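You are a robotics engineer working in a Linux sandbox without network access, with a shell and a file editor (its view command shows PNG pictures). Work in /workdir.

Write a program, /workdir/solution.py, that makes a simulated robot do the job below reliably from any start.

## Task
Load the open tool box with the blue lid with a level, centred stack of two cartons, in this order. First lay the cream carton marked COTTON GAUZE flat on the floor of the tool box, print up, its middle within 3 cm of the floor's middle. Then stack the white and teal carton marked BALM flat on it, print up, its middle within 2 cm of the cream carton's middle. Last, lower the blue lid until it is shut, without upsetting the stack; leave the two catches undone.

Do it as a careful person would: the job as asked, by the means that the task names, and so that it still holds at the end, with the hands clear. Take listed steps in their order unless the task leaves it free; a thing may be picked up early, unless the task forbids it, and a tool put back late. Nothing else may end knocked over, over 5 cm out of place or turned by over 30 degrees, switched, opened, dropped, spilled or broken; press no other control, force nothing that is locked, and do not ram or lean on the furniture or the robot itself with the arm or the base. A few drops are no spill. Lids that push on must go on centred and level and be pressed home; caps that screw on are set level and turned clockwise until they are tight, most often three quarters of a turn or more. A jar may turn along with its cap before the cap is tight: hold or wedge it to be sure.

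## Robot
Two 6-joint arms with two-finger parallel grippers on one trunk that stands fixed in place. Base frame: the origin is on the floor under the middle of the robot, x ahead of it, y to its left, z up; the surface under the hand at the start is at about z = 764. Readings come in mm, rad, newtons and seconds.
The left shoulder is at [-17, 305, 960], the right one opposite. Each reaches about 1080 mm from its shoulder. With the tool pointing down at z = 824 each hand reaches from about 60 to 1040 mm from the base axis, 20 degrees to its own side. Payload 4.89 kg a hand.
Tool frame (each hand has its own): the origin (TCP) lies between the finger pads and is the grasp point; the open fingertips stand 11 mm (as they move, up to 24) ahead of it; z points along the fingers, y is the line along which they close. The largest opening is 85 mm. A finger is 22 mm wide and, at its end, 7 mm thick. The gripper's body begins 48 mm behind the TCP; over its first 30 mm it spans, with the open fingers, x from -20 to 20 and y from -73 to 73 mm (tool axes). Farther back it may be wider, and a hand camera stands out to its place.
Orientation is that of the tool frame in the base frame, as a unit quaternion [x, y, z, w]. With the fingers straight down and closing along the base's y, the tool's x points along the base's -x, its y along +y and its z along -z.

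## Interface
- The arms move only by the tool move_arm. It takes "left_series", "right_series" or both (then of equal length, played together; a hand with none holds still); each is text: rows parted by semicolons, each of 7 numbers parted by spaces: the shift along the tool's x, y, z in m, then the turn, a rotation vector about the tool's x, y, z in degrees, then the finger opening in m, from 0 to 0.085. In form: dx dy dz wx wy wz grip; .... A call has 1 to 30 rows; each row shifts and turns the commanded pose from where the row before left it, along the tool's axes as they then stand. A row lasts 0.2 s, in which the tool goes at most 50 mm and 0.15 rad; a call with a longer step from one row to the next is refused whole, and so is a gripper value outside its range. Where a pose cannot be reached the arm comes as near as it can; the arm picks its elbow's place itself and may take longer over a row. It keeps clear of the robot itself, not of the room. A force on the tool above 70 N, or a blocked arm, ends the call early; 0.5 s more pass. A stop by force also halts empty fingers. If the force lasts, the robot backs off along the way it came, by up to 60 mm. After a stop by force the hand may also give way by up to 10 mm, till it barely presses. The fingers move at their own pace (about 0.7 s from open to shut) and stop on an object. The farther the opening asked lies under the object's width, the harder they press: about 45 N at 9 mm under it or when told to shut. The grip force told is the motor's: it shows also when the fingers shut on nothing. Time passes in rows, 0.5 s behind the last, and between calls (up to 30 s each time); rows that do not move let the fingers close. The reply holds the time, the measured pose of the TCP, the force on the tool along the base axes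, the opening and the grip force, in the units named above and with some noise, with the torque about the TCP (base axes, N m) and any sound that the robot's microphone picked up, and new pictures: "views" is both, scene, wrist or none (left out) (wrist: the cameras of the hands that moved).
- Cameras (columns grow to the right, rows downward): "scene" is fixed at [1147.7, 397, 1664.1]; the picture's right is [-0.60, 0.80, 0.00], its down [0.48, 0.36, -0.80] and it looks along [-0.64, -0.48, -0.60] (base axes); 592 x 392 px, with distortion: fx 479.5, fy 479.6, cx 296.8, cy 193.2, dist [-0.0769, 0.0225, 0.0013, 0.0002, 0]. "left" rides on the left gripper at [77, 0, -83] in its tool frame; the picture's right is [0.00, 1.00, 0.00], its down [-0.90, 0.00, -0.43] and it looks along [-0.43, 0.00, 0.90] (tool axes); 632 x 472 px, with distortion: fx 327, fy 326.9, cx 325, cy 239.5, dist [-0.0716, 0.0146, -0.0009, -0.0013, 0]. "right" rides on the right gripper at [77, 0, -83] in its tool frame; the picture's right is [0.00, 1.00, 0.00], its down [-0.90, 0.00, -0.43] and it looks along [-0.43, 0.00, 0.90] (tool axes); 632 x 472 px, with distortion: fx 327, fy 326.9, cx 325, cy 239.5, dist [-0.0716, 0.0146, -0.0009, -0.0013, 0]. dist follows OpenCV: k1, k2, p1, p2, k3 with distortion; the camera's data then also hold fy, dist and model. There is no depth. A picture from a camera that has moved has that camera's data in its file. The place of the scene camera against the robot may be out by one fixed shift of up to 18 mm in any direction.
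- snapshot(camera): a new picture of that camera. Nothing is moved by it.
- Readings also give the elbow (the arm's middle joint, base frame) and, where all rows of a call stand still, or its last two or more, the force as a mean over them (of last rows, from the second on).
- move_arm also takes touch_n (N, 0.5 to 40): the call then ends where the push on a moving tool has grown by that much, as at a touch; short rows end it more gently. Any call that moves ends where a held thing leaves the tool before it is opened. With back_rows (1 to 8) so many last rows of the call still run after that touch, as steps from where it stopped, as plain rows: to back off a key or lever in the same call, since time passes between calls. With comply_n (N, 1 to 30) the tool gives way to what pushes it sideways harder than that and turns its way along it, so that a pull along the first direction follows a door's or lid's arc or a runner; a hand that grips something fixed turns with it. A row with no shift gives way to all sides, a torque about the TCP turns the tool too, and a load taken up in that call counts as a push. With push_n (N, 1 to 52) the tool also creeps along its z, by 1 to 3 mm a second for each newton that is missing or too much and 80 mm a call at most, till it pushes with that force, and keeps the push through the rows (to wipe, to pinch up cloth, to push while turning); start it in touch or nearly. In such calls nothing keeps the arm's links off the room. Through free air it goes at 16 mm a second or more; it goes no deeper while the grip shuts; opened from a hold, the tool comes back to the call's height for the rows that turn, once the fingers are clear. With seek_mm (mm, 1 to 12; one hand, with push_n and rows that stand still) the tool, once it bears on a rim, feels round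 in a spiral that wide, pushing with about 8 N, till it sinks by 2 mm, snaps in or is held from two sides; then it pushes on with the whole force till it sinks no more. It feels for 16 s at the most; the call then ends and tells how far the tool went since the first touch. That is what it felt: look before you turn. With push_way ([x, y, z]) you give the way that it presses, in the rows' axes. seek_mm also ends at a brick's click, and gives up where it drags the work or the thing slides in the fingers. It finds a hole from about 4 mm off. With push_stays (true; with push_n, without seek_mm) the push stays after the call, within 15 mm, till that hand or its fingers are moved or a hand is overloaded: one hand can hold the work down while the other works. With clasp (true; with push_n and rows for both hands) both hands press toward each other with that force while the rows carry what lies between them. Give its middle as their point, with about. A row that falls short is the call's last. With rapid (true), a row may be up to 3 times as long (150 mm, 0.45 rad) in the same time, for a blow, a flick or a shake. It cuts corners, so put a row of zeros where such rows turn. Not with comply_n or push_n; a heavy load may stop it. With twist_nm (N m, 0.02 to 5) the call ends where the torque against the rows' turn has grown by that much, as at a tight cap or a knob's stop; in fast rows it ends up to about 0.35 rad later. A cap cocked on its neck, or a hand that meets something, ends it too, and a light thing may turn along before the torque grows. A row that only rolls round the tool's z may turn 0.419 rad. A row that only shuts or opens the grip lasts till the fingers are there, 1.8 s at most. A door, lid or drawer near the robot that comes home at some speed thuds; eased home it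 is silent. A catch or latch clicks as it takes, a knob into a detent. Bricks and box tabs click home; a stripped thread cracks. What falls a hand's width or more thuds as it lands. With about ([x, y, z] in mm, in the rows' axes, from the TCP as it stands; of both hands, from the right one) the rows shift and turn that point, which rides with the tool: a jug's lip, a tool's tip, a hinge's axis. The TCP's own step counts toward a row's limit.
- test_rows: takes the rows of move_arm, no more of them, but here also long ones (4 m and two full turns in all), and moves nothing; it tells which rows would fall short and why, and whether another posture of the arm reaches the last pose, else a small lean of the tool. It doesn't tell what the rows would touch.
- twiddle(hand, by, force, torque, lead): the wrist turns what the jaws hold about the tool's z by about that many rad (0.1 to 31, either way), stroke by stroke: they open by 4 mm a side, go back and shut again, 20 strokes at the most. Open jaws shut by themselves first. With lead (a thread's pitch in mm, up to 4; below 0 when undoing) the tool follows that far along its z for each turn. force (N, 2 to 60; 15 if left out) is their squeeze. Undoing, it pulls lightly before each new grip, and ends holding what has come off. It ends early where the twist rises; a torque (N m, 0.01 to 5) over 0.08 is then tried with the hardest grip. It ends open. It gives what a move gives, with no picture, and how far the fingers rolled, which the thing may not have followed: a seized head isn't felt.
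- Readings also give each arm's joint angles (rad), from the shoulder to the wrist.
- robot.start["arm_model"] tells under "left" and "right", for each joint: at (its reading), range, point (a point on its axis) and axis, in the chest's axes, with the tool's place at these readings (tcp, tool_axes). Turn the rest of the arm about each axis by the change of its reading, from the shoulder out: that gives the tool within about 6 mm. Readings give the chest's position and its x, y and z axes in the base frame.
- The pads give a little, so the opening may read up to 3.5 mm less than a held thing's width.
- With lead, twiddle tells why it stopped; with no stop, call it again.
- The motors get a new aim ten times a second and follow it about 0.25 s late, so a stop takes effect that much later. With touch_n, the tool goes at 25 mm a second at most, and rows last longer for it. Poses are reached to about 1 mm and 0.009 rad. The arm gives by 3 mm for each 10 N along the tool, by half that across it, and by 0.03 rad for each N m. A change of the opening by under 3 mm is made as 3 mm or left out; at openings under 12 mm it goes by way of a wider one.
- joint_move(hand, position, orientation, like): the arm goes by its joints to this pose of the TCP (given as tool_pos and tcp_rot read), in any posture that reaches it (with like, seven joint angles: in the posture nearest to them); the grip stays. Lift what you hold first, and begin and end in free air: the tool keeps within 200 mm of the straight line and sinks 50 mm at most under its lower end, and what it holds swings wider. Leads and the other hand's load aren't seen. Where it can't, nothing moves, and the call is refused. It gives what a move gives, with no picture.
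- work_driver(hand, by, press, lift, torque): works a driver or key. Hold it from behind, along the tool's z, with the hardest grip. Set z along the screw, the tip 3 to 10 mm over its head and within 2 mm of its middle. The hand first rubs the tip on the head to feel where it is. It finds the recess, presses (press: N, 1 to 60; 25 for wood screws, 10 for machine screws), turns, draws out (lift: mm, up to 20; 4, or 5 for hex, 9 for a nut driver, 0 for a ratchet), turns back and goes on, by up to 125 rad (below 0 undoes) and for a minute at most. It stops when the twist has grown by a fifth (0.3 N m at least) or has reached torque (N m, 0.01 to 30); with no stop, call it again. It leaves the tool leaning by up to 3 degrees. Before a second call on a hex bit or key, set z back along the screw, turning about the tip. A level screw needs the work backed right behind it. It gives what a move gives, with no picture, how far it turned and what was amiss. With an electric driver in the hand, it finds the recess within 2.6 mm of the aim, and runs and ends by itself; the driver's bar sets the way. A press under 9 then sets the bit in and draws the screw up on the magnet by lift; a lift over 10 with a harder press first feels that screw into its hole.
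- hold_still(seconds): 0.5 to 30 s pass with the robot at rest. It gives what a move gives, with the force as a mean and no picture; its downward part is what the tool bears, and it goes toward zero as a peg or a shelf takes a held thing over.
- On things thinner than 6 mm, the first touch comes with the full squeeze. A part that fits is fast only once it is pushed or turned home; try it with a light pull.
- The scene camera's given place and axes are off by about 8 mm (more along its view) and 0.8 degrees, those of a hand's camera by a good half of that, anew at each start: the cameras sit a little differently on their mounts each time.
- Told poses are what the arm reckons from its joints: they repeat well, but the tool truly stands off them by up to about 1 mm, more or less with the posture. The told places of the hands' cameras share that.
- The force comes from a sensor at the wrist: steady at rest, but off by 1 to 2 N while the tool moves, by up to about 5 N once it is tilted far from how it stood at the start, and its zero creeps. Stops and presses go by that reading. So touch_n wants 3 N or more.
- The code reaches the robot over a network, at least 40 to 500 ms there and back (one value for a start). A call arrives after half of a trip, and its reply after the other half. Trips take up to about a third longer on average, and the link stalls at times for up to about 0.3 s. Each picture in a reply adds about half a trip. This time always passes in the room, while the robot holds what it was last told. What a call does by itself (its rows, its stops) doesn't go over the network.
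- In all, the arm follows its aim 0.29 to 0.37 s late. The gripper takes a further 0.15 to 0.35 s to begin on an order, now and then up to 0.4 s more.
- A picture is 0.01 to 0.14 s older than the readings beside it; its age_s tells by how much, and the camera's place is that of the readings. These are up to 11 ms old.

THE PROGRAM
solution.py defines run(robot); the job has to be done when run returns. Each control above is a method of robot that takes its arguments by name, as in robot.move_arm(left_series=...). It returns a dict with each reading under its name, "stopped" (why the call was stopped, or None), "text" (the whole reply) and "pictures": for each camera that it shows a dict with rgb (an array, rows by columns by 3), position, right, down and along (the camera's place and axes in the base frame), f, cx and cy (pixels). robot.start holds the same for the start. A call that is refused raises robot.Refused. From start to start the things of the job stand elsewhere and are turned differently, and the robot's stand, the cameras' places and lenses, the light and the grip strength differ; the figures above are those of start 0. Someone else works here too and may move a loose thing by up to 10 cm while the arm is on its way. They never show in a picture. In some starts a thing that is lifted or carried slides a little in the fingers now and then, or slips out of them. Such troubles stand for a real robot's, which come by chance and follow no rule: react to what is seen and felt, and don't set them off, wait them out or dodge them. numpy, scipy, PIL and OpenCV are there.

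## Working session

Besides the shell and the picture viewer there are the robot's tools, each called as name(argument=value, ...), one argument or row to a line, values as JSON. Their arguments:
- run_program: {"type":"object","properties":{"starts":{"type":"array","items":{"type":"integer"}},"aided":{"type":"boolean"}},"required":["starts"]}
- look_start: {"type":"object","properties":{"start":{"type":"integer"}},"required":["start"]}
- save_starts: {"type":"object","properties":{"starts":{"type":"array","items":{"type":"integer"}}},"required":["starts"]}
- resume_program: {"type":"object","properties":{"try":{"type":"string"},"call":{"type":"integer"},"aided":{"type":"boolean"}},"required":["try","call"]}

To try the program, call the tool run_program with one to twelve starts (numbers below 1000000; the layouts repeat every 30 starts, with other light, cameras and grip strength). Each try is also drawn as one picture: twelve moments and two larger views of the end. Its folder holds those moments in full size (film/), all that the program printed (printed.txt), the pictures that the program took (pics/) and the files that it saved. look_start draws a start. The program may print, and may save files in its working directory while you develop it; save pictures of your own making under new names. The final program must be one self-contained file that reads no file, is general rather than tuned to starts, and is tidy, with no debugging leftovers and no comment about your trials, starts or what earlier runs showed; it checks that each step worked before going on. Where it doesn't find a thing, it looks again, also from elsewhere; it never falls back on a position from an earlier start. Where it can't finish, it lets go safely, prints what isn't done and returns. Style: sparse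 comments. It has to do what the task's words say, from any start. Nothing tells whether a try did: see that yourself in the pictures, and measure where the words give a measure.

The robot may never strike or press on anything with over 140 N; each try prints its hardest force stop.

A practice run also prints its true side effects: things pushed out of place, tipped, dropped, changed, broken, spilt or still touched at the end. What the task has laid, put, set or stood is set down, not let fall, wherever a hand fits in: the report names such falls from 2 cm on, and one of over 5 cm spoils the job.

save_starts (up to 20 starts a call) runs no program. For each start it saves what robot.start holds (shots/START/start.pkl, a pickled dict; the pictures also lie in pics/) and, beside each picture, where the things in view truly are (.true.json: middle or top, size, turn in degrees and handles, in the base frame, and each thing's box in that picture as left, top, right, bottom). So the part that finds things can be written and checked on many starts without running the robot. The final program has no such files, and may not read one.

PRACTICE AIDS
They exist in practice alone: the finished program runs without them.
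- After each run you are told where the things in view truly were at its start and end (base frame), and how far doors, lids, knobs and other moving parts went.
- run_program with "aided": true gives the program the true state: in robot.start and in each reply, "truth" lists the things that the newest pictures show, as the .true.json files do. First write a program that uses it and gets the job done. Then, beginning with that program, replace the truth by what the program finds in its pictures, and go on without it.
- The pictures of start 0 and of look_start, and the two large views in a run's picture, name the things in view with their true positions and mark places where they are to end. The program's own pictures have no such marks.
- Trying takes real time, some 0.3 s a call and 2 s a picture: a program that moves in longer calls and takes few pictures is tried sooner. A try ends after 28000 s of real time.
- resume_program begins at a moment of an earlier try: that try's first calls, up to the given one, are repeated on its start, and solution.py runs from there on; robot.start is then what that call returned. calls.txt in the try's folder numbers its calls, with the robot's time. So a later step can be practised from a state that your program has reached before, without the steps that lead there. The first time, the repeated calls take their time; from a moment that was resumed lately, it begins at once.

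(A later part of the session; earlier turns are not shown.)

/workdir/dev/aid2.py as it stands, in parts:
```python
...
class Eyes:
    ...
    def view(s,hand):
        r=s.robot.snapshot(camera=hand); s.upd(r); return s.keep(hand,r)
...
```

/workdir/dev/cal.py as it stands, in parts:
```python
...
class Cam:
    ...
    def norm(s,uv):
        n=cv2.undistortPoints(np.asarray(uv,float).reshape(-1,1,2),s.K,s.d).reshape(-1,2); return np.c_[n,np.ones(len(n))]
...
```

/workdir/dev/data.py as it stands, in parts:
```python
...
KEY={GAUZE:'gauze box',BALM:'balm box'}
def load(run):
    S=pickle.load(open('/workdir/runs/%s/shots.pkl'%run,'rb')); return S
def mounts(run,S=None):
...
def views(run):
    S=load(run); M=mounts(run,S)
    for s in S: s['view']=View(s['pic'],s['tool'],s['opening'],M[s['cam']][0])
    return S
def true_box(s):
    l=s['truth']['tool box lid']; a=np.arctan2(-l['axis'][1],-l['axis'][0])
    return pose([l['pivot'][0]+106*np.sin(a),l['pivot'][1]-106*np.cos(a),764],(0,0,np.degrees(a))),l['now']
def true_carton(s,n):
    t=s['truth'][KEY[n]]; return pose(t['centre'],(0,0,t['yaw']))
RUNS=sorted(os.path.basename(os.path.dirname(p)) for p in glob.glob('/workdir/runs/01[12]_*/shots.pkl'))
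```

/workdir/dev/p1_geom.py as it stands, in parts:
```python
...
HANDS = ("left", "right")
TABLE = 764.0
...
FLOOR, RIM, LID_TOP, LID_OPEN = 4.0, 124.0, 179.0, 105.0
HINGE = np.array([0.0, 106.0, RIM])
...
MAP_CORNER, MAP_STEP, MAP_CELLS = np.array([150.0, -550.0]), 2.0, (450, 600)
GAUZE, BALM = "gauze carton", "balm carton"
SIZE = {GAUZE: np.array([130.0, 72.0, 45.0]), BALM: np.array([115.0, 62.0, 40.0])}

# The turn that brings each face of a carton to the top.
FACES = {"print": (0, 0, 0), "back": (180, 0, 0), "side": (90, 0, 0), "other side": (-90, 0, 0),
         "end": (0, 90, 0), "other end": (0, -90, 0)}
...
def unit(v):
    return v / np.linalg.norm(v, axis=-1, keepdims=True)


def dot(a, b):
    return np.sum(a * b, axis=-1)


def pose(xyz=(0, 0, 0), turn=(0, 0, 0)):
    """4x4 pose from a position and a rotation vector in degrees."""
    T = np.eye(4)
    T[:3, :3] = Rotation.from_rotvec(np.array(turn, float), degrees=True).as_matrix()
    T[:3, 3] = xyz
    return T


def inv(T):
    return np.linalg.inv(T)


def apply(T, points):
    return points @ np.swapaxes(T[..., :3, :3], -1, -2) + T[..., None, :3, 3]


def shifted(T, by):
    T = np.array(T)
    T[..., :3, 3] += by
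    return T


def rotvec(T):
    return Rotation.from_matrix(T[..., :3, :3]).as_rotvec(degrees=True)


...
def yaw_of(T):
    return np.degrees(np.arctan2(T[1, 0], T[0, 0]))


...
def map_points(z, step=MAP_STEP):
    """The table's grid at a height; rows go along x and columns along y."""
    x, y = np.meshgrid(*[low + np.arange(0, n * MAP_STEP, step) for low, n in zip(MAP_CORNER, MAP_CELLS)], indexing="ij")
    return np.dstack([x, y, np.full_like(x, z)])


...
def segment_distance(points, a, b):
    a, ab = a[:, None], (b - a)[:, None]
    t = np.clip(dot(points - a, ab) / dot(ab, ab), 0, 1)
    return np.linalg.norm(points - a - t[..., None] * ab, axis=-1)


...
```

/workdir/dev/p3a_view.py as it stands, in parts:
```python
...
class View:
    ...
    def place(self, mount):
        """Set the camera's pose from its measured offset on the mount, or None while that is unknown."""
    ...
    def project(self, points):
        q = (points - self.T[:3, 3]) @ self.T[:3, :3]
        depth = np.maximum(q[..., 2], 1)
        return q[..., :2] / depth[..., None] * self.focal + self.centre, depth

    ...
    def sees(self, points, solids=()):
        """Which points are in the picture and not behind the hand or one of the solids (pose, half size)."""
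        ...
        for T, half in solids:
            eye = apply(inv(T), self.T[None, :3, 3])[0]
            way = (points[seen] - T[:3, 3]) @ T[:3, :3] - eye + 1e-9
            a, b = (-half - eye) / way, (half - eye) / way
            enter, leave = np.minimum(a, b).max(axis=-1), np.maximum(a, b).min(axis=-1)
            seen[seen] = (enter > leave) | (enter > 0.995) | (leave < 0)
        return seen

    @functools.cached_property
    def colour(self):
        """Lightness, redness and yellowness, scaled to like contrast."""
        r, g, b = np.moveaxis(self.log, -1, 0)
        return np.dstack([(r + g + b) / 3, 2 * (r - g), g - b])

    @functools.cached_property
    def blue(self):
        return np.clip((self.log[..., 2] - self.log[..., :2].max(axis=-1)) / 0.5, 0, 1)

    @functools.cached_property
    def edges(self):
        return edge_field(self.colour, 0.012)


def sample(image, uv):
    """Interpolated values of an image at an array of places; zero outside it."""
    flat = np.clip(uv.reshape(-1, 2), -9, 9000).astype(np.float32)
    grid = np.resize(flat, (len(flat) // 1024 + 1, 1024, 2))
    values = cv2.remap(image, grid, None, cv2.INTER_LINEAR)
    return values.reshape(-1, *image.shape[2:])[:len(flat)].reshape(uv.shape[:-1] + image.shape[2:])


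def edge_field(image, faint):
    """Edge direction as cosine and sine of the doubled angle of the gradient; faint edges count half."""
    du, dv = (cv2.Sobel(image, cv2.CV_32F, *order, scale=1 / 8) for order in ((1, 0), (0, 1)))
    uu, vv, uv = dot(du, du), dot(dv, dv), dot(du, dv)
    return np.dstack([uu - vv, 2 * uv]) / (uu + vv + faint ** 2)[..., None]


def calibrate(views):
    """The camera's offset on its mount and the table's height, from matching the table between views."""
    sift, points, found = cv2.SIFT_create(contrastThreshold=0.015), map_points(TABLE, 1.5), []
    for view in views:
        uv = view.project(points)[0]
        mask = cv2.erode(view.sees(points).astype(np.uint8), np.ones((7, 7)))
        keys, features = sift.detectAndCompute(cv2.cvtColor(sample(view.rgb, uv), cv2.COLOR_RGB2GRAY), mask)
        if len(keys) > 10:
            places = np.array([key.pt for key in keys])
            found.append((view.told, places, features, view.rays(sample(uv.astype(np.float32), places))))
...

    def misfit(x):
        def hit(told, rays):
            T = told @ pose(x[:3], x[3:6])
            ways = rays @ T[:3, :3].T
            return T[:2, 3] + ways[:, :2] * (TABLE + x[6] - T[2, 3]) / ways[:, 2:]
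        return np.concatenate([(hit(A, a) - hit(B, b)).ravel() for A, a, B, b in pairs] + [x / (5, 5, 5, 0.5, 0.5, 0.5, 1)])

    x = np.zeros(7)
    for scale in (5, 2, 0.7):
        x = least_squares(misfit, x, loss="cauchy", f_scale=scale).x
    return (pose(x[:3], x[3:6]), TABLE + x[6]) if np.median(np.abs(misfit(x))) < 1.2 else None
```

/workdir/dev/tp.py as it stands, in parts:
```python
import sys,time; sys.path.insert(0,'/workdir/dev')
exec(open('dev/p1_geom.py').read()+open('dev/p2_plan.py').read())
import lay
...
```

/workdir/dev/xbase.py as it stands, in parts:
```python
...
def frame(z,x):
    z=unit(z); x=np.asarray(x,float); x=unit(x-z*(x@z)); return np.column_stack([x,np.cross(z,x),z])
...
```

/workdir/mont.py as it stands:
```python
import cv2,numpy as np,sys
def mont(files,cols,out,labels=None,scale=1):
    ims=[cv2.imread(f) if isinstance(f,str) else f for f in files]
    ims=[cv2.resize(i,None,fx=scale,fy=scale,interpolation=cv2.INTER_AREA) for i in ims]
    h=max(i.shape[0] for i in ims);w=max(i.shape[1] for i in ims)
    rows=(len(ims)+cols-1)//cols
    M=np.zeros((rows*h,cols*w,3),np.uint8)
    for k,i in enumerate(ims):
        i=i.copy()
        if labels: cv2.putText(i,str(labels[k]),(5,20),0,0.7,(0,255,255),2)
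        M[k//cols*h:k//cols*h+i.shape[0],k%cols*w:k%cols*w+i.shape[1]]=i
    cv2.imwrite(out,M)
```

View /tmp/m.png

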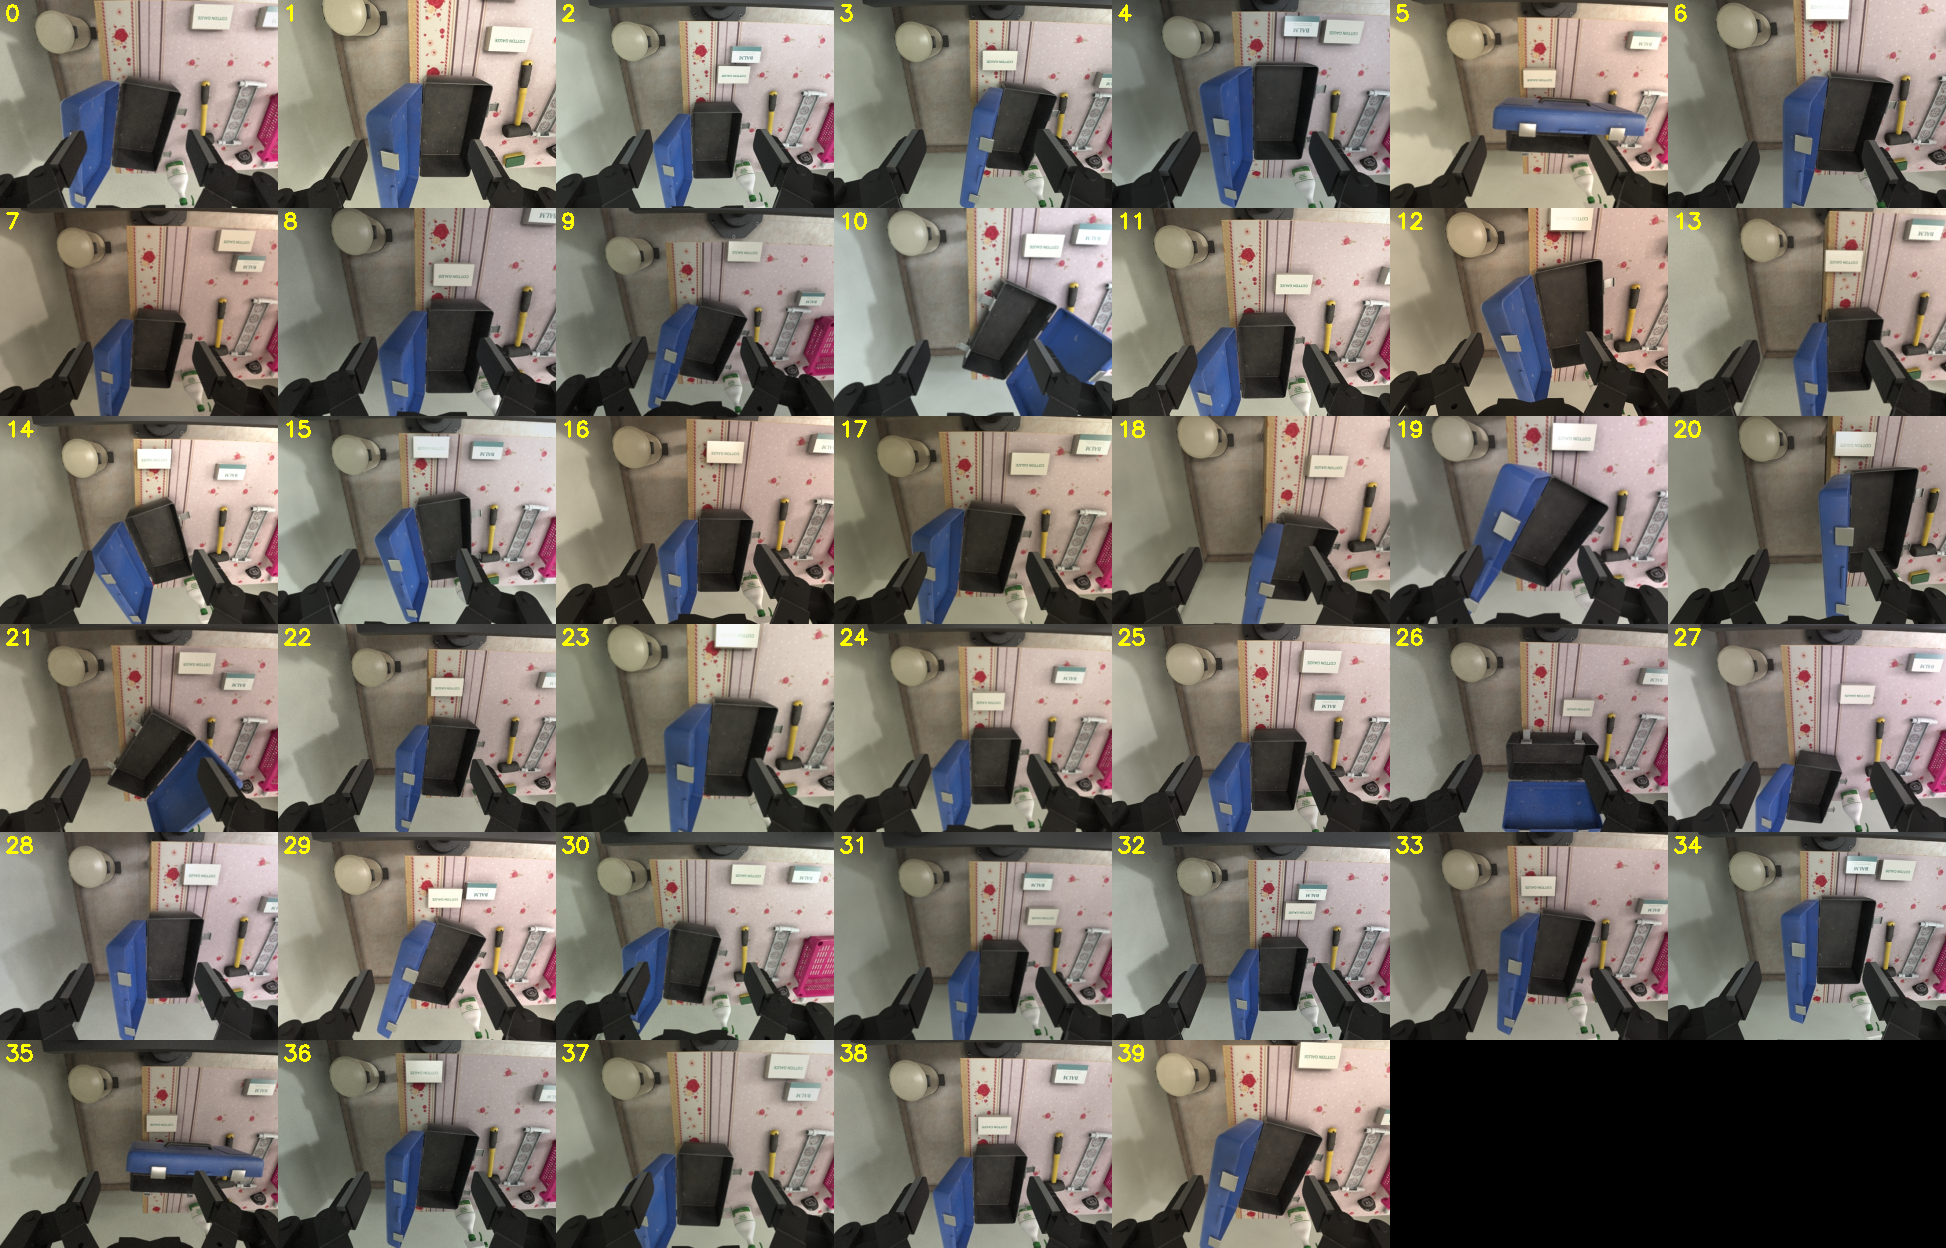

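```bash
cd /workdir/dev && python3 - <<'E'
import re
s=open('p3a_view.py').read()
i=s.index('    def misfit(x):')
s=s[:i]+'''    def misfit(x):
        def hit(told, rays):
            T = told @ pose(x[:3], x[3:])
            ways = rays @ T[:3, :3].T
            return T[:2, 3] + ways[:, :2] * (TABLE - T[2, 3]) / ways[:, 2:]
        return np.concatenate([(hit(A, a) - hit(B, b)).ravel() for A, a, B, b in pairs])

    x = np.zeros(6)
    for scale in (5, 2, 0.7):
        x = fit(misfit, x, scale, 0, np.array([3, 3, 6, 0.4, 0.4, 0.4]))
    return pose(x[:3], x[3:]) if np.median(np.abs(misfit(x))) < 1.2 else None
'''
s=s.replace('''def calibrate(views):
    """The camera's offset on its mount and the table's height, from matching the table between views."""''','''def fit(misfit, x, scale, usual, spread):
    """Parameters that make misfits small, heeding little those above scale, and stay near their usual values."""
    def terms(x):
        r = misfit(x) / scale
        return np.concatenate([np.sign(r) * np.sqrt(np.log1p(r * r) * min(1, 100 / len(r))), (x - usual) / spread])
    return least_squares(terms, x, x_scale=spread, max_nfev=12).x


def calibrate(views):
    """The camera's offset on its mount, from matching the table between views; None if they don't match."""''')
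open('p3a_view.py','w').write(s)
d=open('data.py').read().replace("M[s['cam']][0]","M[s['cam']]")
open('data.py','w').write(d)
E
cat > p3b_fit.py <<'E'


# ---------------------------------------------------------------- fitting shapes to pictures

def along_segments(segments, spacing):
    """Points along segments, their directions and the number of the segment of each."""
    lengths = np.linalg.norm(segments[:, 1] - segments[:, 0], axis=1)
    counts = np.round(lengths / spacing).astype(int)
    which = np.repeat(np.arange(len(segments)), counts)
    part = (np.arange(len(which)) - np.repeat(np.cumsum(counts) - counts, counts) + 0.5) / counts[which]
    way = (segments[:, 1] - segments[:, 0])[which]
    return segments[which, 0] + part[:, None] * way, unit(way), which


def carton_edges(view, T, name):
    """The edges of a carton's faces that are turned to a camera, in the carton's frame."""
    half, segments = SIZE[name] / 2, []
    eye = apply(inv(T), view.T[None, :3, 3])[0]
    for axis, a, b in itertools.product(range(3), (-1, 1), (-1, 1)):
        signs = np.roll((0, a, b), axis)
        if np.any(signs * eye > half + 0.06 * np.linalg.norm(eye)):
            segments.append([(signs + end * np.eye(3)[axis]) * half for end in (-1, 1)])
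    return np.array(segments).reshape(-1, 2, 3)


def rounded_hull(rings):
    """Corners of a shape given by rings of height, half length, half width and corner radius."""
    angles = np.radians([q + a for q in range(0, 360, 90) for a in (0.1, 45, 89.9)])
    way = np.column_stack([np.cos(angles), np.sin(angles)])
    return np.concatenate([np.column_stack([np.sign(way) * (x - r, y - r) + r * way, np.full(len(way), z)])
                           for z, x, y, r in rings])


TUB_HULL = rounded_hull([(1, 195, 95, 14), (RIM, 200, 100, 14)])
LID_HULL = rounded_hull([(RIM, 200, 100, 14), (168, 195, 95, 14), (LID_TOP, 186, 86, 14)])


def silhouette(view, T, hull):
    """The outline of a convex shape in a picture, as segments in its own frame with the inside on one side."""
    uv, depth = view.project(apply(T, hull))
    corners = hull[cv2.convexHull(np.clip(uv, -1e5, 1e5).astype(np.float32), returnPoints=False).ravel()]
    return np.stack([corners, np.roll(corners, -1, axis=0)], axis=1)


class Trace:
    """Where a picture shows edges near some edges of a shape.

    With a one-channel image only edges count that are brighter on the shape's side.
    """

    def __init__(self, view, image, T, segments, spacing, reach, solids):
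        points, ways, self.which = along_segments(segments, spacing)
        seen = view.sees(apply(T, points), solids)
        self.view, self.points, self.which = view, points[seen], self.which[seen]
        uv, depth = view.project(apply(T, self.points))
        ahead = unit(view.project(apply(T, self.points + ways[seen]))[0] - uv)
        self.normals = ahead[:, ::-1] * (-1, 1)
        reach = np.clip(reach * view.focal[0] / depth, 2.5, 30)[:, None]
        steps = np.arange(-np.ceil(reach.max(initial=0)) - 2, reach.max(initial=0) + 3)
        places = uv[:, None] + steps[:, None] * self.normals[:, None]
        profile = sum(sample(image, places + k * ahead[:, None]) for k in (-3, -1, 1, 3)) / 4
        slope = (profile[:, 2:] - profile[:, :-2]) / 2
        slope = np.linalg.norm(slope, axis=-1) if image.ndim == 3 else slope
        before, at, after, steps = slope[:, :-2], slope[:, 1:-1], slope[:, 2:], steps[2:-2]
        peaks = (at >= before) & (at > after) & (at > 0.008) & (sample(view.free, places[:, 2:-2]) > 0.99)
        worth = peaks * at / (np.abs(at) + 0.03) * np.maximum(1 - 0.5 * (steps / reach) ** 2, 0)
        best = np.arange(len(uv)), worth.argmax(axis=1)
        self.found = worth[best] > 0
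        self.offsets = steps[best[1]] + 0.5 * (before - after)[best] / np.minimum((before - 2 * at + after)[best], -1e-6)
        self.targets = uv + self.offsets[:, None] * self.normals
        self.hits = self.found & (np.abs(self.offsets) < 0.8 + 0.8 * view.focal[0] / depth)

    def misfit(self, T):
        uv = self.view.project(apply(T, self.points))[0]
        return dot(uv - self.targets, self.normals)[self.found]
E
rm -f ../runs/*/mounts.pkl
cat > tm.py <<'E'
exec(open('data.py').read())
np.set_printoptions(precision=2,suppress=True,linewidth=200)
S=load(RUNS[0]); print(S[9]['truth'])
for run in RUNS:
    S=views(run); M=mounts(run)
    for h in HANDS:
        L=[s for s in S if s['cam']==h and 'set_down' not in s['tag']]
        if not any('grip' in s['tag'] for s in L): continue
        x=np.r_[M[h][:3,3],rotvec(M[h])]; x0=x.copy()
        for reach in (4,2,1):
            tr=[]
            for s in L:
                v=s['view']; v.place(pose(x[:3],x[3:]))
                for n in SIZE:
                    if KEY[n] in s['seen'] and s['truth'][KEY[n]]['centre'][2]<790 and s['truth'][KEY[n]]['centre'][0]<560:
                        T=true_carton(s,n); o=[m for m in SIZE if m!=n][0]
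                        tr.append((Trace(v,v.colour,T,carton_edges(v,T,n),3,reach,[(true_carton(s,o),SIZE[o]/2)]),T))
            def mis(x):
                for s in L: s['view'].T=s['view'].told@pose(x[:3],x[3:])
                return np.concatenate([t.misfit(T) for t,T in tr])
            e0=np.median(np.abs(mis(x0)))
            x=fit(mis,x,reach/1.5,0,np.array([30,30,60,4,4,4.]))
        print(run,h,'cal',x0,'true-cal',x-x0,'px %.2f -> %.2f'%(e0,np.median(np.abs(mis(x)))),'hits %.2f'%np.concatenate([t.hits for t,_ in tr]).mean())
E
python3 tm.py
```

```text
{'gauze box': {'name': 'gauze box', 'centre': [273.0, 6.0, 786.0], 'size': [130.0, 72.0, 45.0], 'yaw': -90.0, 'tilt': 0, 'foot_top_z': [764.0, 809.0]}, 'tool box': {'name': 'tool box', 'top': [684.0, -231.0, 768.0], 'size': [374.0, 182.0], 'yaw': 169.0}, 'balm box': {'name': 'balm box', 'centre': [265.0, 250.0, 784.0], 'size': [115.0, 62.0, 40.0], 'yaw': -90.0, 'tilt': 0, 'foot_top_z': [764.0, 804.0]}, 'tool box lid': {'name': 'tool box lid', 'centre': [651.0, -403.0, 983.0], 'handles': [[653.0, -395.0, 1093.0]], 'moves': 'turns', 'axis': [0.98, -0.19, 0.0], 'pivot': [664.0, -335.0, 888.0], 'now': 105.0, 'shut_open': [0.0, 105.0]}, 'right tool box catch': {'name': 'right tool box catch', 'centre': [599.0, -78.0, 855.0], 'handles': [[602.0, -62.0, 846.0]], 'moves': 'turns', 'axis': [-0.98, 0.19, 0.0], 'pivot': [594.0, -105.0, 867.0], 'now': 100.0, 'shut_open': [0.0, 100.0]}}
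011_start0 left cal [ 0.27  4.52 -2.26 -0.17  0.02  0.15] true-cal [ 0.02  0.68 -0.03  0.05 -0.02 -0.13] px 0.38 -> 0.29 hits 0.92
011_start12 left cal [ 4.66  3.28 -8.94 -0.14  0.19  0.05] true-cal [-1.24  0.12 -0.79  0.06  0.1   0.06] px 0.64 -> 0.41 hits 0.94
011_start2 left cal [ 1.33 -1.98 -6.14 -0.13 -0.22  0.39] true-cal [-0.74 -1.24 -1.09 -0.09  0.08  0.05] px 0.69 -> 0.29 hits 0.90
011_start5 left cal [-0.26  4.49 -0.78 -0.06 -0.24  0.42] true-cal [-1.52 -0.98 -1.24 -0.04  0.19  0.08] px 0.73 -> 0.37 hits 0.93
011_start5 right cal [-4.35 -1.71  3.24 -0.11  0.39 -0.13] true-cal [-0.03 -0.27 -0.85  0.01 -0.01  0.06] px 0.43 -> 0.32 hits 0.91
012_start1 left cal [ 0.61  0.45 -0.33 -0.02  0.15 -0.37] true-cal [-1.95  1.26 -1.19  0.16  0.2   0.12] px 1.08 -> 0.51 hits 0.90
012_start10 right cal [-0.51 -0.2  -4.47 -0.2  -0.13  0.21] true-cal [-1.41 -1.09 -0.86 -0.07  0.15  0.05] px 0.95 -> 0.34 hits 0.93
012_start18 left cal [ 4.2  -3.55 -0.35  0.16 -0.38 -0.07] true-cal [-0.19 -1.95 -0.78 -0.22  0.04 -0.02] px 0.23 -> 0.19 hits 0.92
012_start19 left cal [-0.02  4.45  0.21 -0.14 -0.3   0.39] true-cal [ 0.35 -0.7  -1.2   0.09 -0.09  0.08] px 0.99 -> 0.49 hits 0.90
012_start20 left cal [ 5.02  1.24  9.8   0.23 -0.09  0.12] true-cal [-1.13 -0.98 -1.49 -0.06  0.17  0.02] px 0.86 -> 0.45 hits 0.92
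012_start21 right cal [ 0.73  0.9   8.07 -0.09  0.04  0.12] true-cal [-1.97 -0.64 -0.27 -0.08  0.15 -0.14] px 0.81 -> 0.31 hits 0.94
012_start26 left cal [ 4.68  1.24 -6.17  0.14  0.52 -0.1 ] true-cal [-1.61 -0.38 -1.33 -0.03  0.21  0.08] px 0.57 -> 0.34 hits 0.91
012_start27 left cal [-3.83 -5.29 -0.3   0.55 -0.31  0.21] true-cal [ 1.52 -1.27  0.23 -0.26 -0.2   0.17] px 1.38 -> 0.89 hits 0.74
012_start3 left cal [ 0.46  2.47 -4.22 -0.08 -0.42 -0.08] true-cal [-2.2  -1.99 -0.39 -0.03  0.39  0.04] px 1.91 -> 0.70 hits 0.82
012_start7 left cal [ 0.17 -0.75 -1.92  0.06 -0.04  0.41] true-cal [-1.4   0.32  0.21  0.01  0.11 -0.06] px 0.84 -> 0.42 hits 0.92
```

```bash
cd /workdir/dev && python3 - <<'E'
s=open('p3b_fit.py').read()
i=s.index('class Trace:')
s=s[:i]
s=s.replace('''    """Points along segments, their directions and the number of the segment of each."""''','''    """Points along segments, and their directions."""''').replace("unit(way), which\n","unit(way)\n")
s+='''def agreement(field, uv, ways):
    """How well a field of edges runs along directions at places in a picture, from -1 to 1."""
    cos, sin = np.moveaxis(sample(field, uv), -1, 0)
    return cos * (ways[..., 1] ** 2 - ways[..., 0] ** 2) - 2 * sin * ways[..., 0] * ways[..., 1]


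class Trace:
    """The edges that a picture shows within reach (mm) of a shape's edges.

    In an image with one channel, only edges count that are brighter on the shape's side.
    """

    def __init__(self, view, image, T, segments, spacing, reach, solids):
        points, ways = along_segments(segments, spacing)
        seen = view.sees(apply(T, points), solids)
        self.view, self.points = view, points[seen]
        uv, depth = view.project(apply(T, self.points))
        ahead = unit(view.project(apply(T, self.points + ways[seen]))[0] - uv)
        self.normals = ahead[:, ::-1] * (-1, 1)
        reach = np.clip(reach * view.focal[0] / depth, 2.5, 30)[:, None]
        steps = np.arange(-np.ceil(reach.max(initial=0)) - 2, reach.max(initial=0) + 3)
        places = uv[:, None] + steps[:, None] * self.normals[:, None]
        profile = sum(sample(image, places + k * ahead[:, None]) for k in (-3, -1, 1, 3)) / 4
        slope = (profile[:, 2:] - profile[:, :-2]) / 2
        slope = np.linalg.norm(slope, axis=-1) if image.ndim == 3 else slope
        before, at, after, steps = slope[:, :-2], slope[:, 1:-1], slope[:, 2:], steps[2:-2]
        peaks = (at >= before) & (at > after) & (at > 0.008) & (sample(view.free, places[:, 2:-2]) > 0.99)
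        worth = peaks * at / (np.abs(at) + 0.03) * np.maximum(1 - 0.5 * (steps / reach) ** 2, 0)
        best = np.arange(len(uv)), worth.argmax(axis=1)
        offsets = steps[best[1]] + 0.5 * (before - after)[best] / np.minimum((before - 2 * at + after)[best], -1e-6)
        self.found, self.targets = worth[best] > 0, uv + offsets[:, None] * self.normals
        close = self.found & (np.abs(offsets) < 1 + view.focal[0] / depth)
        self.support = close * np.maximum(agreement(view.edges, self.targets, ahead), 0)

    def misfit(self, T):
        uv = self.view.project(apply(T, self.points))[0]
        return dot(uv - self.targets, self.normals)[self.found]


def settle(poses_at, traces_at, x, spread, reaches):
    """Fit the parameters of a shape of one or more parts to the pictures' edges.

    Returns them and, for each part, the support of its visible edge points.
    """
    for reach in reaches:
        traces = traces_at(poses_at(x), reach)

        def misfit(x):
            return np.concatenate([trace.misfit(T) for T, part in zip(poses_at(x), traces) for trace in part])

        if len(misfit(x)) > 10:
            x = fit(misfit, x, max(reach / 2, 1), 0, spread)
    return x, [np.concatenate([trace.support for trace in part]) for part in traces_at(poses_at(x), reaches[-1])]


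def search(score, X, spread, rounds=4):
    """The best parameters of a random search that starts from the rows of X and narrows down."""
    rng = np.random.default_rng(0)
    for k in range(rounds):
        best = X[np.argsort(-score(X, k))[:30]]
        X = np.repeat(best, 30, axis=0) + rng.normal(size=(900, X.shape[1])) * spread * 0.55 ** k
    return X[np.argmax(score(X, rounds))]


def nudged(T, x):
    """The pose shifted by x[:3] and turned about its origin by x[3:], along the base's axes; x may have rows."""
    result = np.tile(T, x.shape[:-1] + (1, 1))
    result[..., :3, :3] = Rotation.from_rotvec(x[..., 3:], degrees=True).as_matrix() @ T[:3, :3]
    return shifted(result, x[..., :3])


def fit_carton(name, views, guess, spread, solids, wide=True):
    """The pose within about spread of the guess that suits the pictures best, and its support."""
    def score(X, narrowed):
        poses, total = nudged(guess, X), 0
        for view in views:
            points, ways = along_segments(carton_edges(view, guess, name), 7)
            seen = view.sees(apply(guess, points), solids)
            if seen.any():
                uv, depth = view.project(apply(poses, points[seen]))
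                ahead = unit(view.project(apply(poses, (points + ways)[seen]))[0] - uv)
                blur = np.clip(2 * 0.6 ** narrowed * view.focal[0] / depth.mean(), 0.7, 8)
                total += agreement(cv2.GaussianBlur(view.edges, (0, 0), blur), uv, ahead).sum(axis=1)
        return total - 0.01 * dot(X / spread, X / spread)

    def traces_at(poses, reach):
        return [[Trace(view, view.colour, poses[0], carton_edges(view, poses[0], name), 3, reach, solids) for view in views]]

    x = np.zeros(6)
    if wide:
        x = search(score, np.random.default_rng(0).normal(size=(2500, 6)) * spread, spread / 3)
    x, (support,) = settle(lambda x: [nudged(guess, x)], traces_at, x, spread, (3, 2, 1))
    return nudged(guess, x), support.sum() / max(len(support), 50)


def ink(name, views, T, solids):
    """How much darker than the card the print's place is on the face that T makes the printed one.

    None if no view shows that face well.
    """
    length, bands = INK[name]
    points = np.array([[[(x, y, SIZE[name][2] / 2) for y in np.linspace(*band, 5)] for band in bands]
                       for x in range(-length, length)])
    found = []
    for view, turn in itertools.product(views, (0, 180)):
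        at = apply(T @ pose(turn=(0, 0, turn)), points)
        seen = view.sees(at, solids).all(axis=(1, 2))
        if seen.sum() > 35 and unit(view.T[:3, 3] - at[length, 0, 0]) @ T[:3, 2] > 0.3:
            red = sample(view.log, view.project(at[seen])[0])[..., 0].mean(axis=(0, 2))
            found.append(red[1:].min() - red[0])
    return max(found, default=None)


def rectangles(views, z, size, solids):
    """The likeliest places of a level rectangle at a height: (score, x and y, yaw)."""
    points, field, count = map_points(z), 0, 0
    for view in views:
        seen = cv2.erode(view.sees(points, solids).astype(np.uint8), np.ones((3, 3)))[..., None]
        field, count = field + edge_field(sample(view.colour, view.project(points)[0]), 0.02) * seen, count + seen
    field = cv2.GaussianBlur(field / np.maximum(count, 1), (0, 0), 0.8)
    grid, yaws, scores = map_points(0)[:81, :81], np.arange(0, 180, 4), []
    for yaw in yaws:
        off = np.abs((grid - grid[40, 40]) @ pose(turn=(0, 0, yaw))[:3, :2]) - np.divide(size, 2)
        sides = np.maximum(1 - np.abs(off) / MAP_STEP, 0) * (off[..., ::-1] < -3)
        kernel = (sides / sides.sum(axis=(0, 1))) @ (0.5, -0.5)
        across = field @ np.float32([-np.cos(np.radians(2 * yaw)), np.sin(np.radians(2 * yaw))])
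        scores.append(cv2.filter2D(across, -1, kernel, borderType=cv2.BORDER_CONSTANT))
    best, found = np.max(scores, axis=0), []
    for _ in range(5):
        cell = np.unravel_index(best.argmax(), best.shape)
        found.append((best[cell], points[cell][:2], yaws[np.argmax([score[cell] for score in scores])]))
        best[np.linalg.norm(points - points[cell], axis=-1) < 25] = -1
    return found


def box_poses(X):
    """Poses of the tub and of the lid for rows of x, y, yaw and the lid's angle."""
    none = 0 * X[..., :1]
    tub = nudged(pose((0, 0, TABLE)), np.concatenate([X[..., :2], none, none, none, X[..., 2:3]], axis=-1))
    return tub, tub @ nudged(pose(HINGE), np.concatenate([none, none, none, -X[..., 3:], none, none], axis=-1)) @ pose(-HINGE)


def box_solids(tub, lid):
    """The four walls and the lid, as things that hide what is behind them."""
    walls = [(tub @ pose((s * x, s * y, RIM / 2)), np.array([a, b, RIM / 2]))
             for s in (-1, 1) for x, y, a, b in ((196, 0, 5, 100), (0, 96, 200, 5))]
    return walls + [(lid @ pose((0, 0, (RIM + LID_TOP) / 2)), np.array([200, 100, (LID_TOP - RIM) / 2]))]


def rough_box(views, X, spread):
    """The box's x, y, yaw and lid angle that best put its tub on dark and its lid on blue."""
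    inner = [np.array(list(itertools.product((-188, -63, 63, 188), (-86, 86), heights))) for heights in ((8, 116), (132, 168))]
    images = [[cv2.GaussianBlur(np.minimum(2 * own + other - 1, 1) * view.free, (0, 0), 3)
               for own, other in ((view.dark, view.blue), (view.blue, view.dark))] for view in views]

    def score(X, _):
        parts = [apply(T, points) for T, points in zip(box_poses(X), inner)]
        return sum(weight * sample(image, view.project(points)[0]).sum(axis=1)
                   for view, pair in zip(views, images) for weight, image, points in zip((1, 2), pair, parts))

    return search(score, X, spread, 5)


def fit_box(views, guess, spread, reaches, solids=()):
    """The box's x, y, yaw and lid angle that suit the pictures' edges best, and the support of tub and lid."""
    def traces_at(poses, reach):
        *walls, lid = box_solids(*poses)
        return [[Trace(view, -view.colour[..., 0], poses[0], silhouette(view, poses[0], TUB_HULL), 6, reach, [lid, *solids])
                 for view in views],
                [Trace(view, view.blueness, poses[1], silhouette(view, poses[1], LID_HULL), 6, reach, [*walls, *solids])
                 for view in views]]

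    x, supports = settle(lambda x: box_poses(guess + x), traces_at, np.zeros(4), spread, reaches)
    return guess + x, supports
'''
open('p3b_fit.py','w').write(s)
s=open('p3a_view.py').read()
s=s.replace('''    @functools.cached_property
    def blue(self):
        return np.clip((self.log[..., 2] - self.log[..., :2].max(axis=-1)) / 0.5, 0, 1)
''','''    @functools.cached_property
    def blueness(self):
        return self.log[..., 2] - self.log[..., :2].mean(axis=-1)

    @functools.cached_property
    def blue(self):
        return np.clip((self.log[..., 2] - self.log[..., :2].max(axis=-1) - 0.08) / 0.15, 0, 1)

    @functools.cached_property
    def dark(self):
        light = self.log.max(axis=-1)
        return np.clip((np.percentile(light, 92) - light - 0.5) / 0.25, 0, 1) * (1 - self.blue)
''')
s=s.replace('''    flat = np.clip(uv.reshape(-1, 2), -9, 9000).astype(np.float32)
    grid = np.resize(flat, (len(flat) // 1024 + 1, 1024, 2))
    values = cv2.remap(image, grid, None, cv2.INTER_LINEAR)
    return values.reshape(-1, *image.shape[2:])[:len(flat)].reshape(uv.shape[:-1] + image.shape[2:])''','''    count = uv.size // 2
    grid = np.zeros((count // 1024 + 1, 1024, 2), np.float32)
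    grid.reshape(-1, 2)[:count] = np.clip(uv.reshape(-1, 2), -9, 9000)
    values = cv2.remap(image, grid, None, cv2.INTER_LINEAR)
    return values.reshape(-1, *image.shape[2:])[:count].reshape(uv.shape[:-1] + image.shape[2:])''')
open('p3a_view.py','w').write(s)
s=open('p1_geom.py').read()
s=s.replace('''
# The turn that brings''','''
# The print's half length, then a band across the face that it darkens and two that stay blank.
INK = {GAUZE: (48, ((1, 7), (12, 18), (-10, -4))), BALM: (48, ((-27, -17), (22, 27), (2, 4)))}

# The turn that brings''')
open('p1_geom.py','w').write(s)
E
cat >> data.py <<'E'
np.set_printoptions(precision=2,suppress=True,linewidth=200)
def true_x(s):
    l=s['truth']['tool box lid']; t=s['truth'].get('tool box',{}); B,a=true_box(s)
    if 'top' in t:
        yaw=t['yaw']+180*round((yaw_of(B)-t['yaw'])/180)
        return np.array([*t['top'][:2],yaw,a])
    return np.array([*B[:2,3],yaw_of(B),a])
def dx(a,b):
    d=a-b; d[2]=(d[2]+180)%360-180; return d
def draw(v,T,segs,col,im=None):
    im=cv2.cvtColor(v.rgb,cv2.COLOR_RGB2BGR) if im is None else im
    p=along_segments(segs,4)[0]; uv,d=v.project(apply(T,p))
    for q in uv[d>15]:
        if abs(q).max()<2000: cv2.circle(im,tuple((q*16).astype(int).tolist()),12,col,-1,cv2.LINE_AA,4)
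    return im
def draw_box(v,x,im=None):
    A,B=box_poses(x); im=draw(v,A,silhouette(v,A,TUB_HULL),(0,255,0),im); return draw(v,B,silhouette(v,B,LID_HULL),(0,255,255),im)
E
cat > tb.py <<'E'
exec(open('data.py').read())
X=np.array(list(itertools.product(range(400,1000,40),range(-480,481,40),range(0,360,15),(105,))),float)
ims=[]
for run in RUNS:
    S=views(run); V=[s['view'] for s in S[:8]]; t=time.time()
    r=rough_box(V,X,np.array([15,15,6,2.])); t1=time.time()
    x,sup=fit_box(V,r,np.array([30,30,10,5.]),(12,6,3,2)); tx=true_x(S[7])
    print(run,'rough',dx(r,tx),'fit',dx(x,tx),[(len(s),round(s.mean(),2)) for s in sup],'%.1f %.1f'%(t1-t,time.time()-t1))
    if run in('011_start5','012_start21','012_start7'): ims+=[draw_box(V[k],x) for k in (1,2,6)]
mont(ims,3,'/tmp/m.png',None,1.0)
E
python3 tb.py
```

```text
011_start0 rough [ 5.25 -4.81 -1.29 -5.86] fit [-1.49  1.1   0.02  0.83] [(1599, np.float64(0.55)), (676, np.float64(0.75))] 0.5 0.5
011_start12 rough [ 7.8   0.67 -1.02 -4.28] fit [-0.46  0.69  0.54  1.92] [(1683, np.float64(0.55)), (1078, np.float64(0.77))] 0.4 0.5
011_start2 rough [ 4.98 -0.97  0.38  0.43] fit [-1.83  0.46 -0.29  0.4 ] [(1541, np.float64(0.62)), (950, np.float64(0.79))] 0.4 0.4
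011_start5 rough [18.62 -0.38  0.4   5.35] fit [16.09  0.66  0.14  3.03] [(758, np.float64(0.21)), (1482, np.float64(0.32))] 0.4 0.4
012_start1 rough [ 7.24  0.03 -0.1   1.33] fit [-0.16  0.31  0.41  1.86] [(1474, np.float64(0.57)), (891, np.float64(0.71))] 0.4 0.4
012_start10 rough [12.12  1.97  1.21 -3.34] fit [-0.63 -0.02 -0.23  2.38] [(1611, np.float64(0.53)), (936, np.float64(0.72))] 0.4 0.5
012_start18 rough [ 2.23  3.35 -0.2   1.63] fit [-1.84  0.41 -0.74 -0.15] [(1292, np.float64(0.6)), (819, np.float64(0.75))] 0.5 0.4
012_start19 rough [ 6.4  -1.07 -0.9  -2.76] fit [ 1.02  0.21 -0.37  1.68] [(1407, np.float64(0.62)), (1125, np.float64(0.67))] 0.6 0.5
012_start20 rough [ 6.75  1.04 -0.22  0.77] fit [-1.58  0.06 -0.31  0.25] [(1599, np.float64(0.6)), (1083, np.float64(0.83))] 0.5 0.5
012_start21 rough [10.41  0.65  1.37 -5.65] fit [-1.28  1.71 -0.03  1.67] [(1655, np.float64(0.59)), (1094, np.float64(0.7))] 0.5 0.6
012_start26 rough [ 3.65 -3.54  0.87  5.89] fit [-1.53 -0.38 -0.29  2.36] [(1699, np.float64(0.58)), (743, np.float64(0.81))] 0.5 0.4
012_start27 rough [ 1.11  2.73 -1.12  2.91] fit [-1.15 -1.55 -0.39  0.78] [(1267, np.float64(0.71)), (602, np.float64(0.63))] 0.4 0.5
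012_start3 rough [12.35 -5.68 -0.91 -2.02] fit [-0.43 -1.59 -0.49 -0.05] [(1519, np.float64(0.55)), (1155, np.float64(0.71))] 0.5 0.5
012_start7 rough [ 8.92 -6.37  0.79 -1.94] fit [-0.32  0.05 -0.01  0.82] [(1484, np.float64(0.57)), (956, np.float64(0.63))] 0.5 0.5
```

View /tmp/m.png

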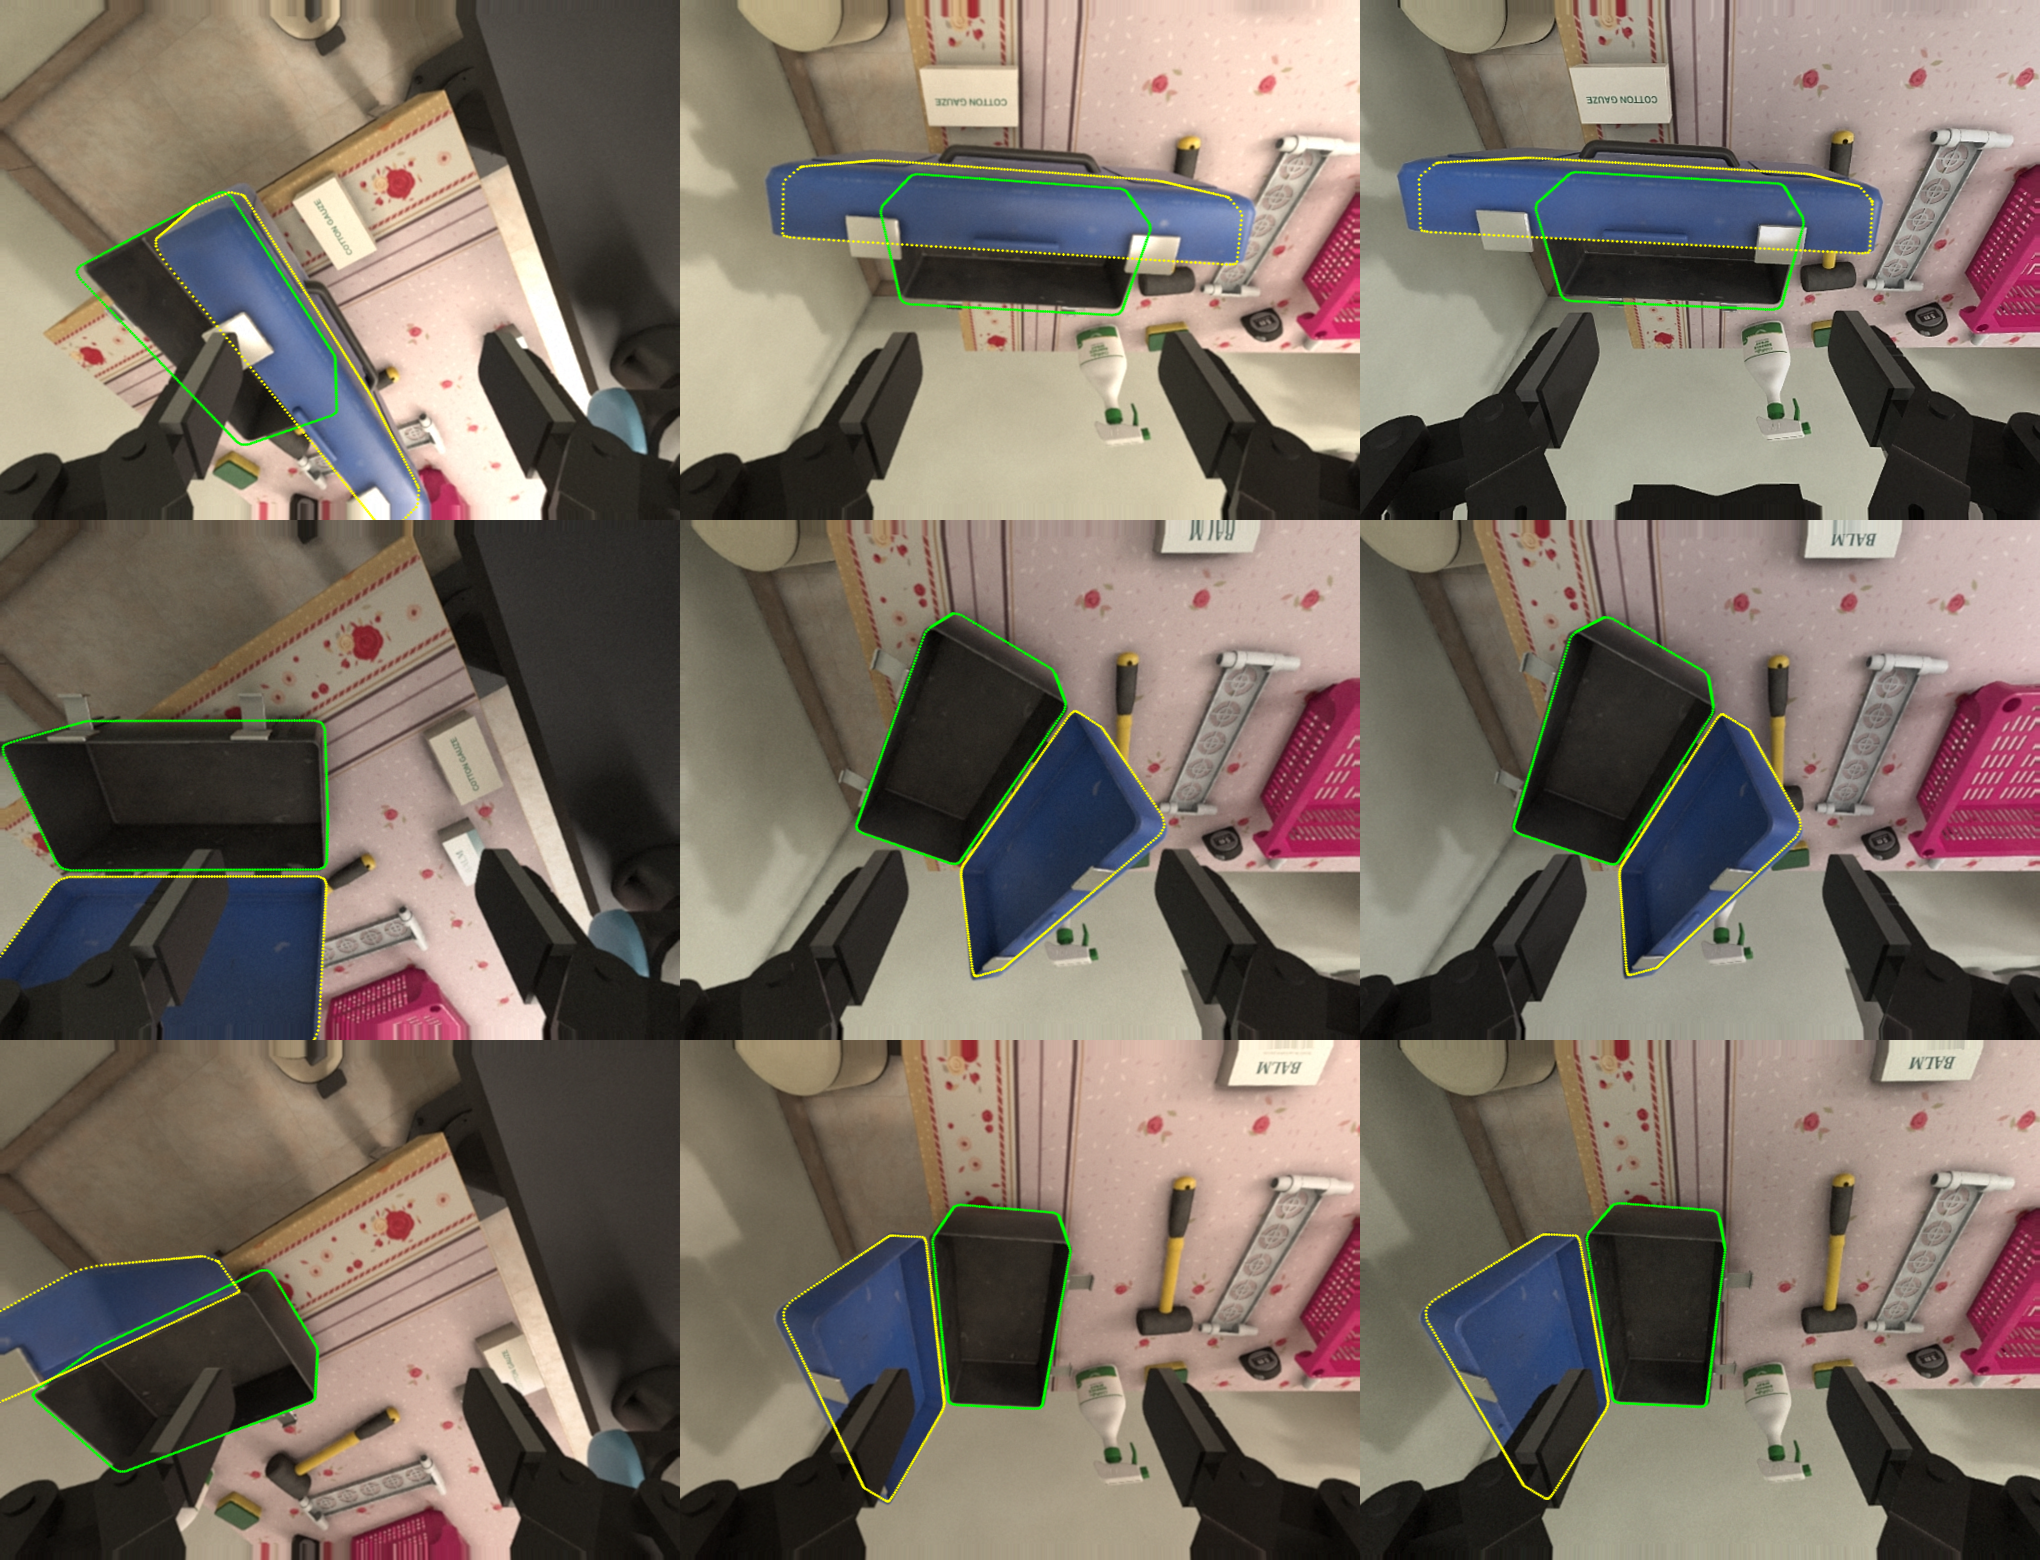

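```bash
cd /workdir/dev && cat > th.py <<'E'
exec(open('data.py').read())
D=[]
for run in RUNS:
    S=views(run); tx=true_x(S[7])
    L=[s for s in S if np.abs(dx(true_x(s),tx)[:3]).max()<2 and 'grip' not in s['tag'] and 'set_down' not in s['tag']]
    D.append([L,tx[:3].copy(),tx[:3].copy()])
def hulls(p):
    return rounded_hull([(p[0],p[1],p[2],p[3]),(p[4],p[5],p[6],p[7])]),rounded_hull([(p[8],p[9],p[10],p[11]),(p[12],p[13],p[14],p[11]),(p[15],p[16],p[17],p[11])])
p=np.array([1,195,95,14,124,200,100,14, 124,200,100,14,168,195,95,179,186,86.]); p0=p.copy()
for reach in (4,3,2,2):
    H=hulls(p); tr=[]
    for k,(L,x,_) in enumerate(D):
        for s in L:
            v=s['view']; P=box_poses(np.r_[x,s['truth']['tool box lid']['now']]); *walls,lid=box_solids(*P)
            for part,im,sol in((0,-v.colour[...,0],[lid]),(1,v.blueness,walls)):
                seg=silhouette(v,P[part],H[part]); t=Trace(v,im,P[part],seg,12,reach,sol)
                if t.found.sum()<3: continue
                # barycentric
                idx=np.array([[np.argmin(np.linalg.norm(H[part]-q,axis=1)) for q in g] for g in seg])
                d=segment_distance(t.points[None],seg[:,0],seg[:,1]); w=d.argmin(0)
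                a=np.linalg.norm(t.points-seg[w,0],axis=1)/np.linalg.norm(seg[w,1]-seg[w,0],axis=1)
                tr.append((k,part,t,idx[w],a[:,None],s['truth']['tool box lid']['now']))
    def mis(z):
        H=hulls(z[:18]); X=z[18:].reshape(-1,3); out=[]; C={}
        for k,part,t,idx,a,ang in tr:
            if (k,ang) not in C: C[k,ang]=box_poses(np.r_[X[k],ang])
            t.points=H[part][idx[:,0]]*(1-a)+H[part][idx[:,1]]*a
            out.append(t.misfit(C[k,ang][part]))
        return np.concatenate(out)
    z=np.r_[p,np.ravel([d[1] for d in D])]; z0=np.r_[p0,np.ravel([d[2] for d in D])]; sp=np.r_[np.full(18,25.),np.tile([3,3,3],len(D))]
    z=fit(mis,z,1,z0,sp); p=z[:18]
    for d,x in zip(D,z[18:].reshape(-1,3)): d[1]=x
    print(p.round(1),np.median(np.abs(mis(z))))
print(np.array([d[1]-d[2] for d in D]).T)
E
time python3 th.py
```

```text
bash:  3059 Killed                     python3 th.py

real	9m9.633s
user	0m11.663s
sys	3m47.864s
```

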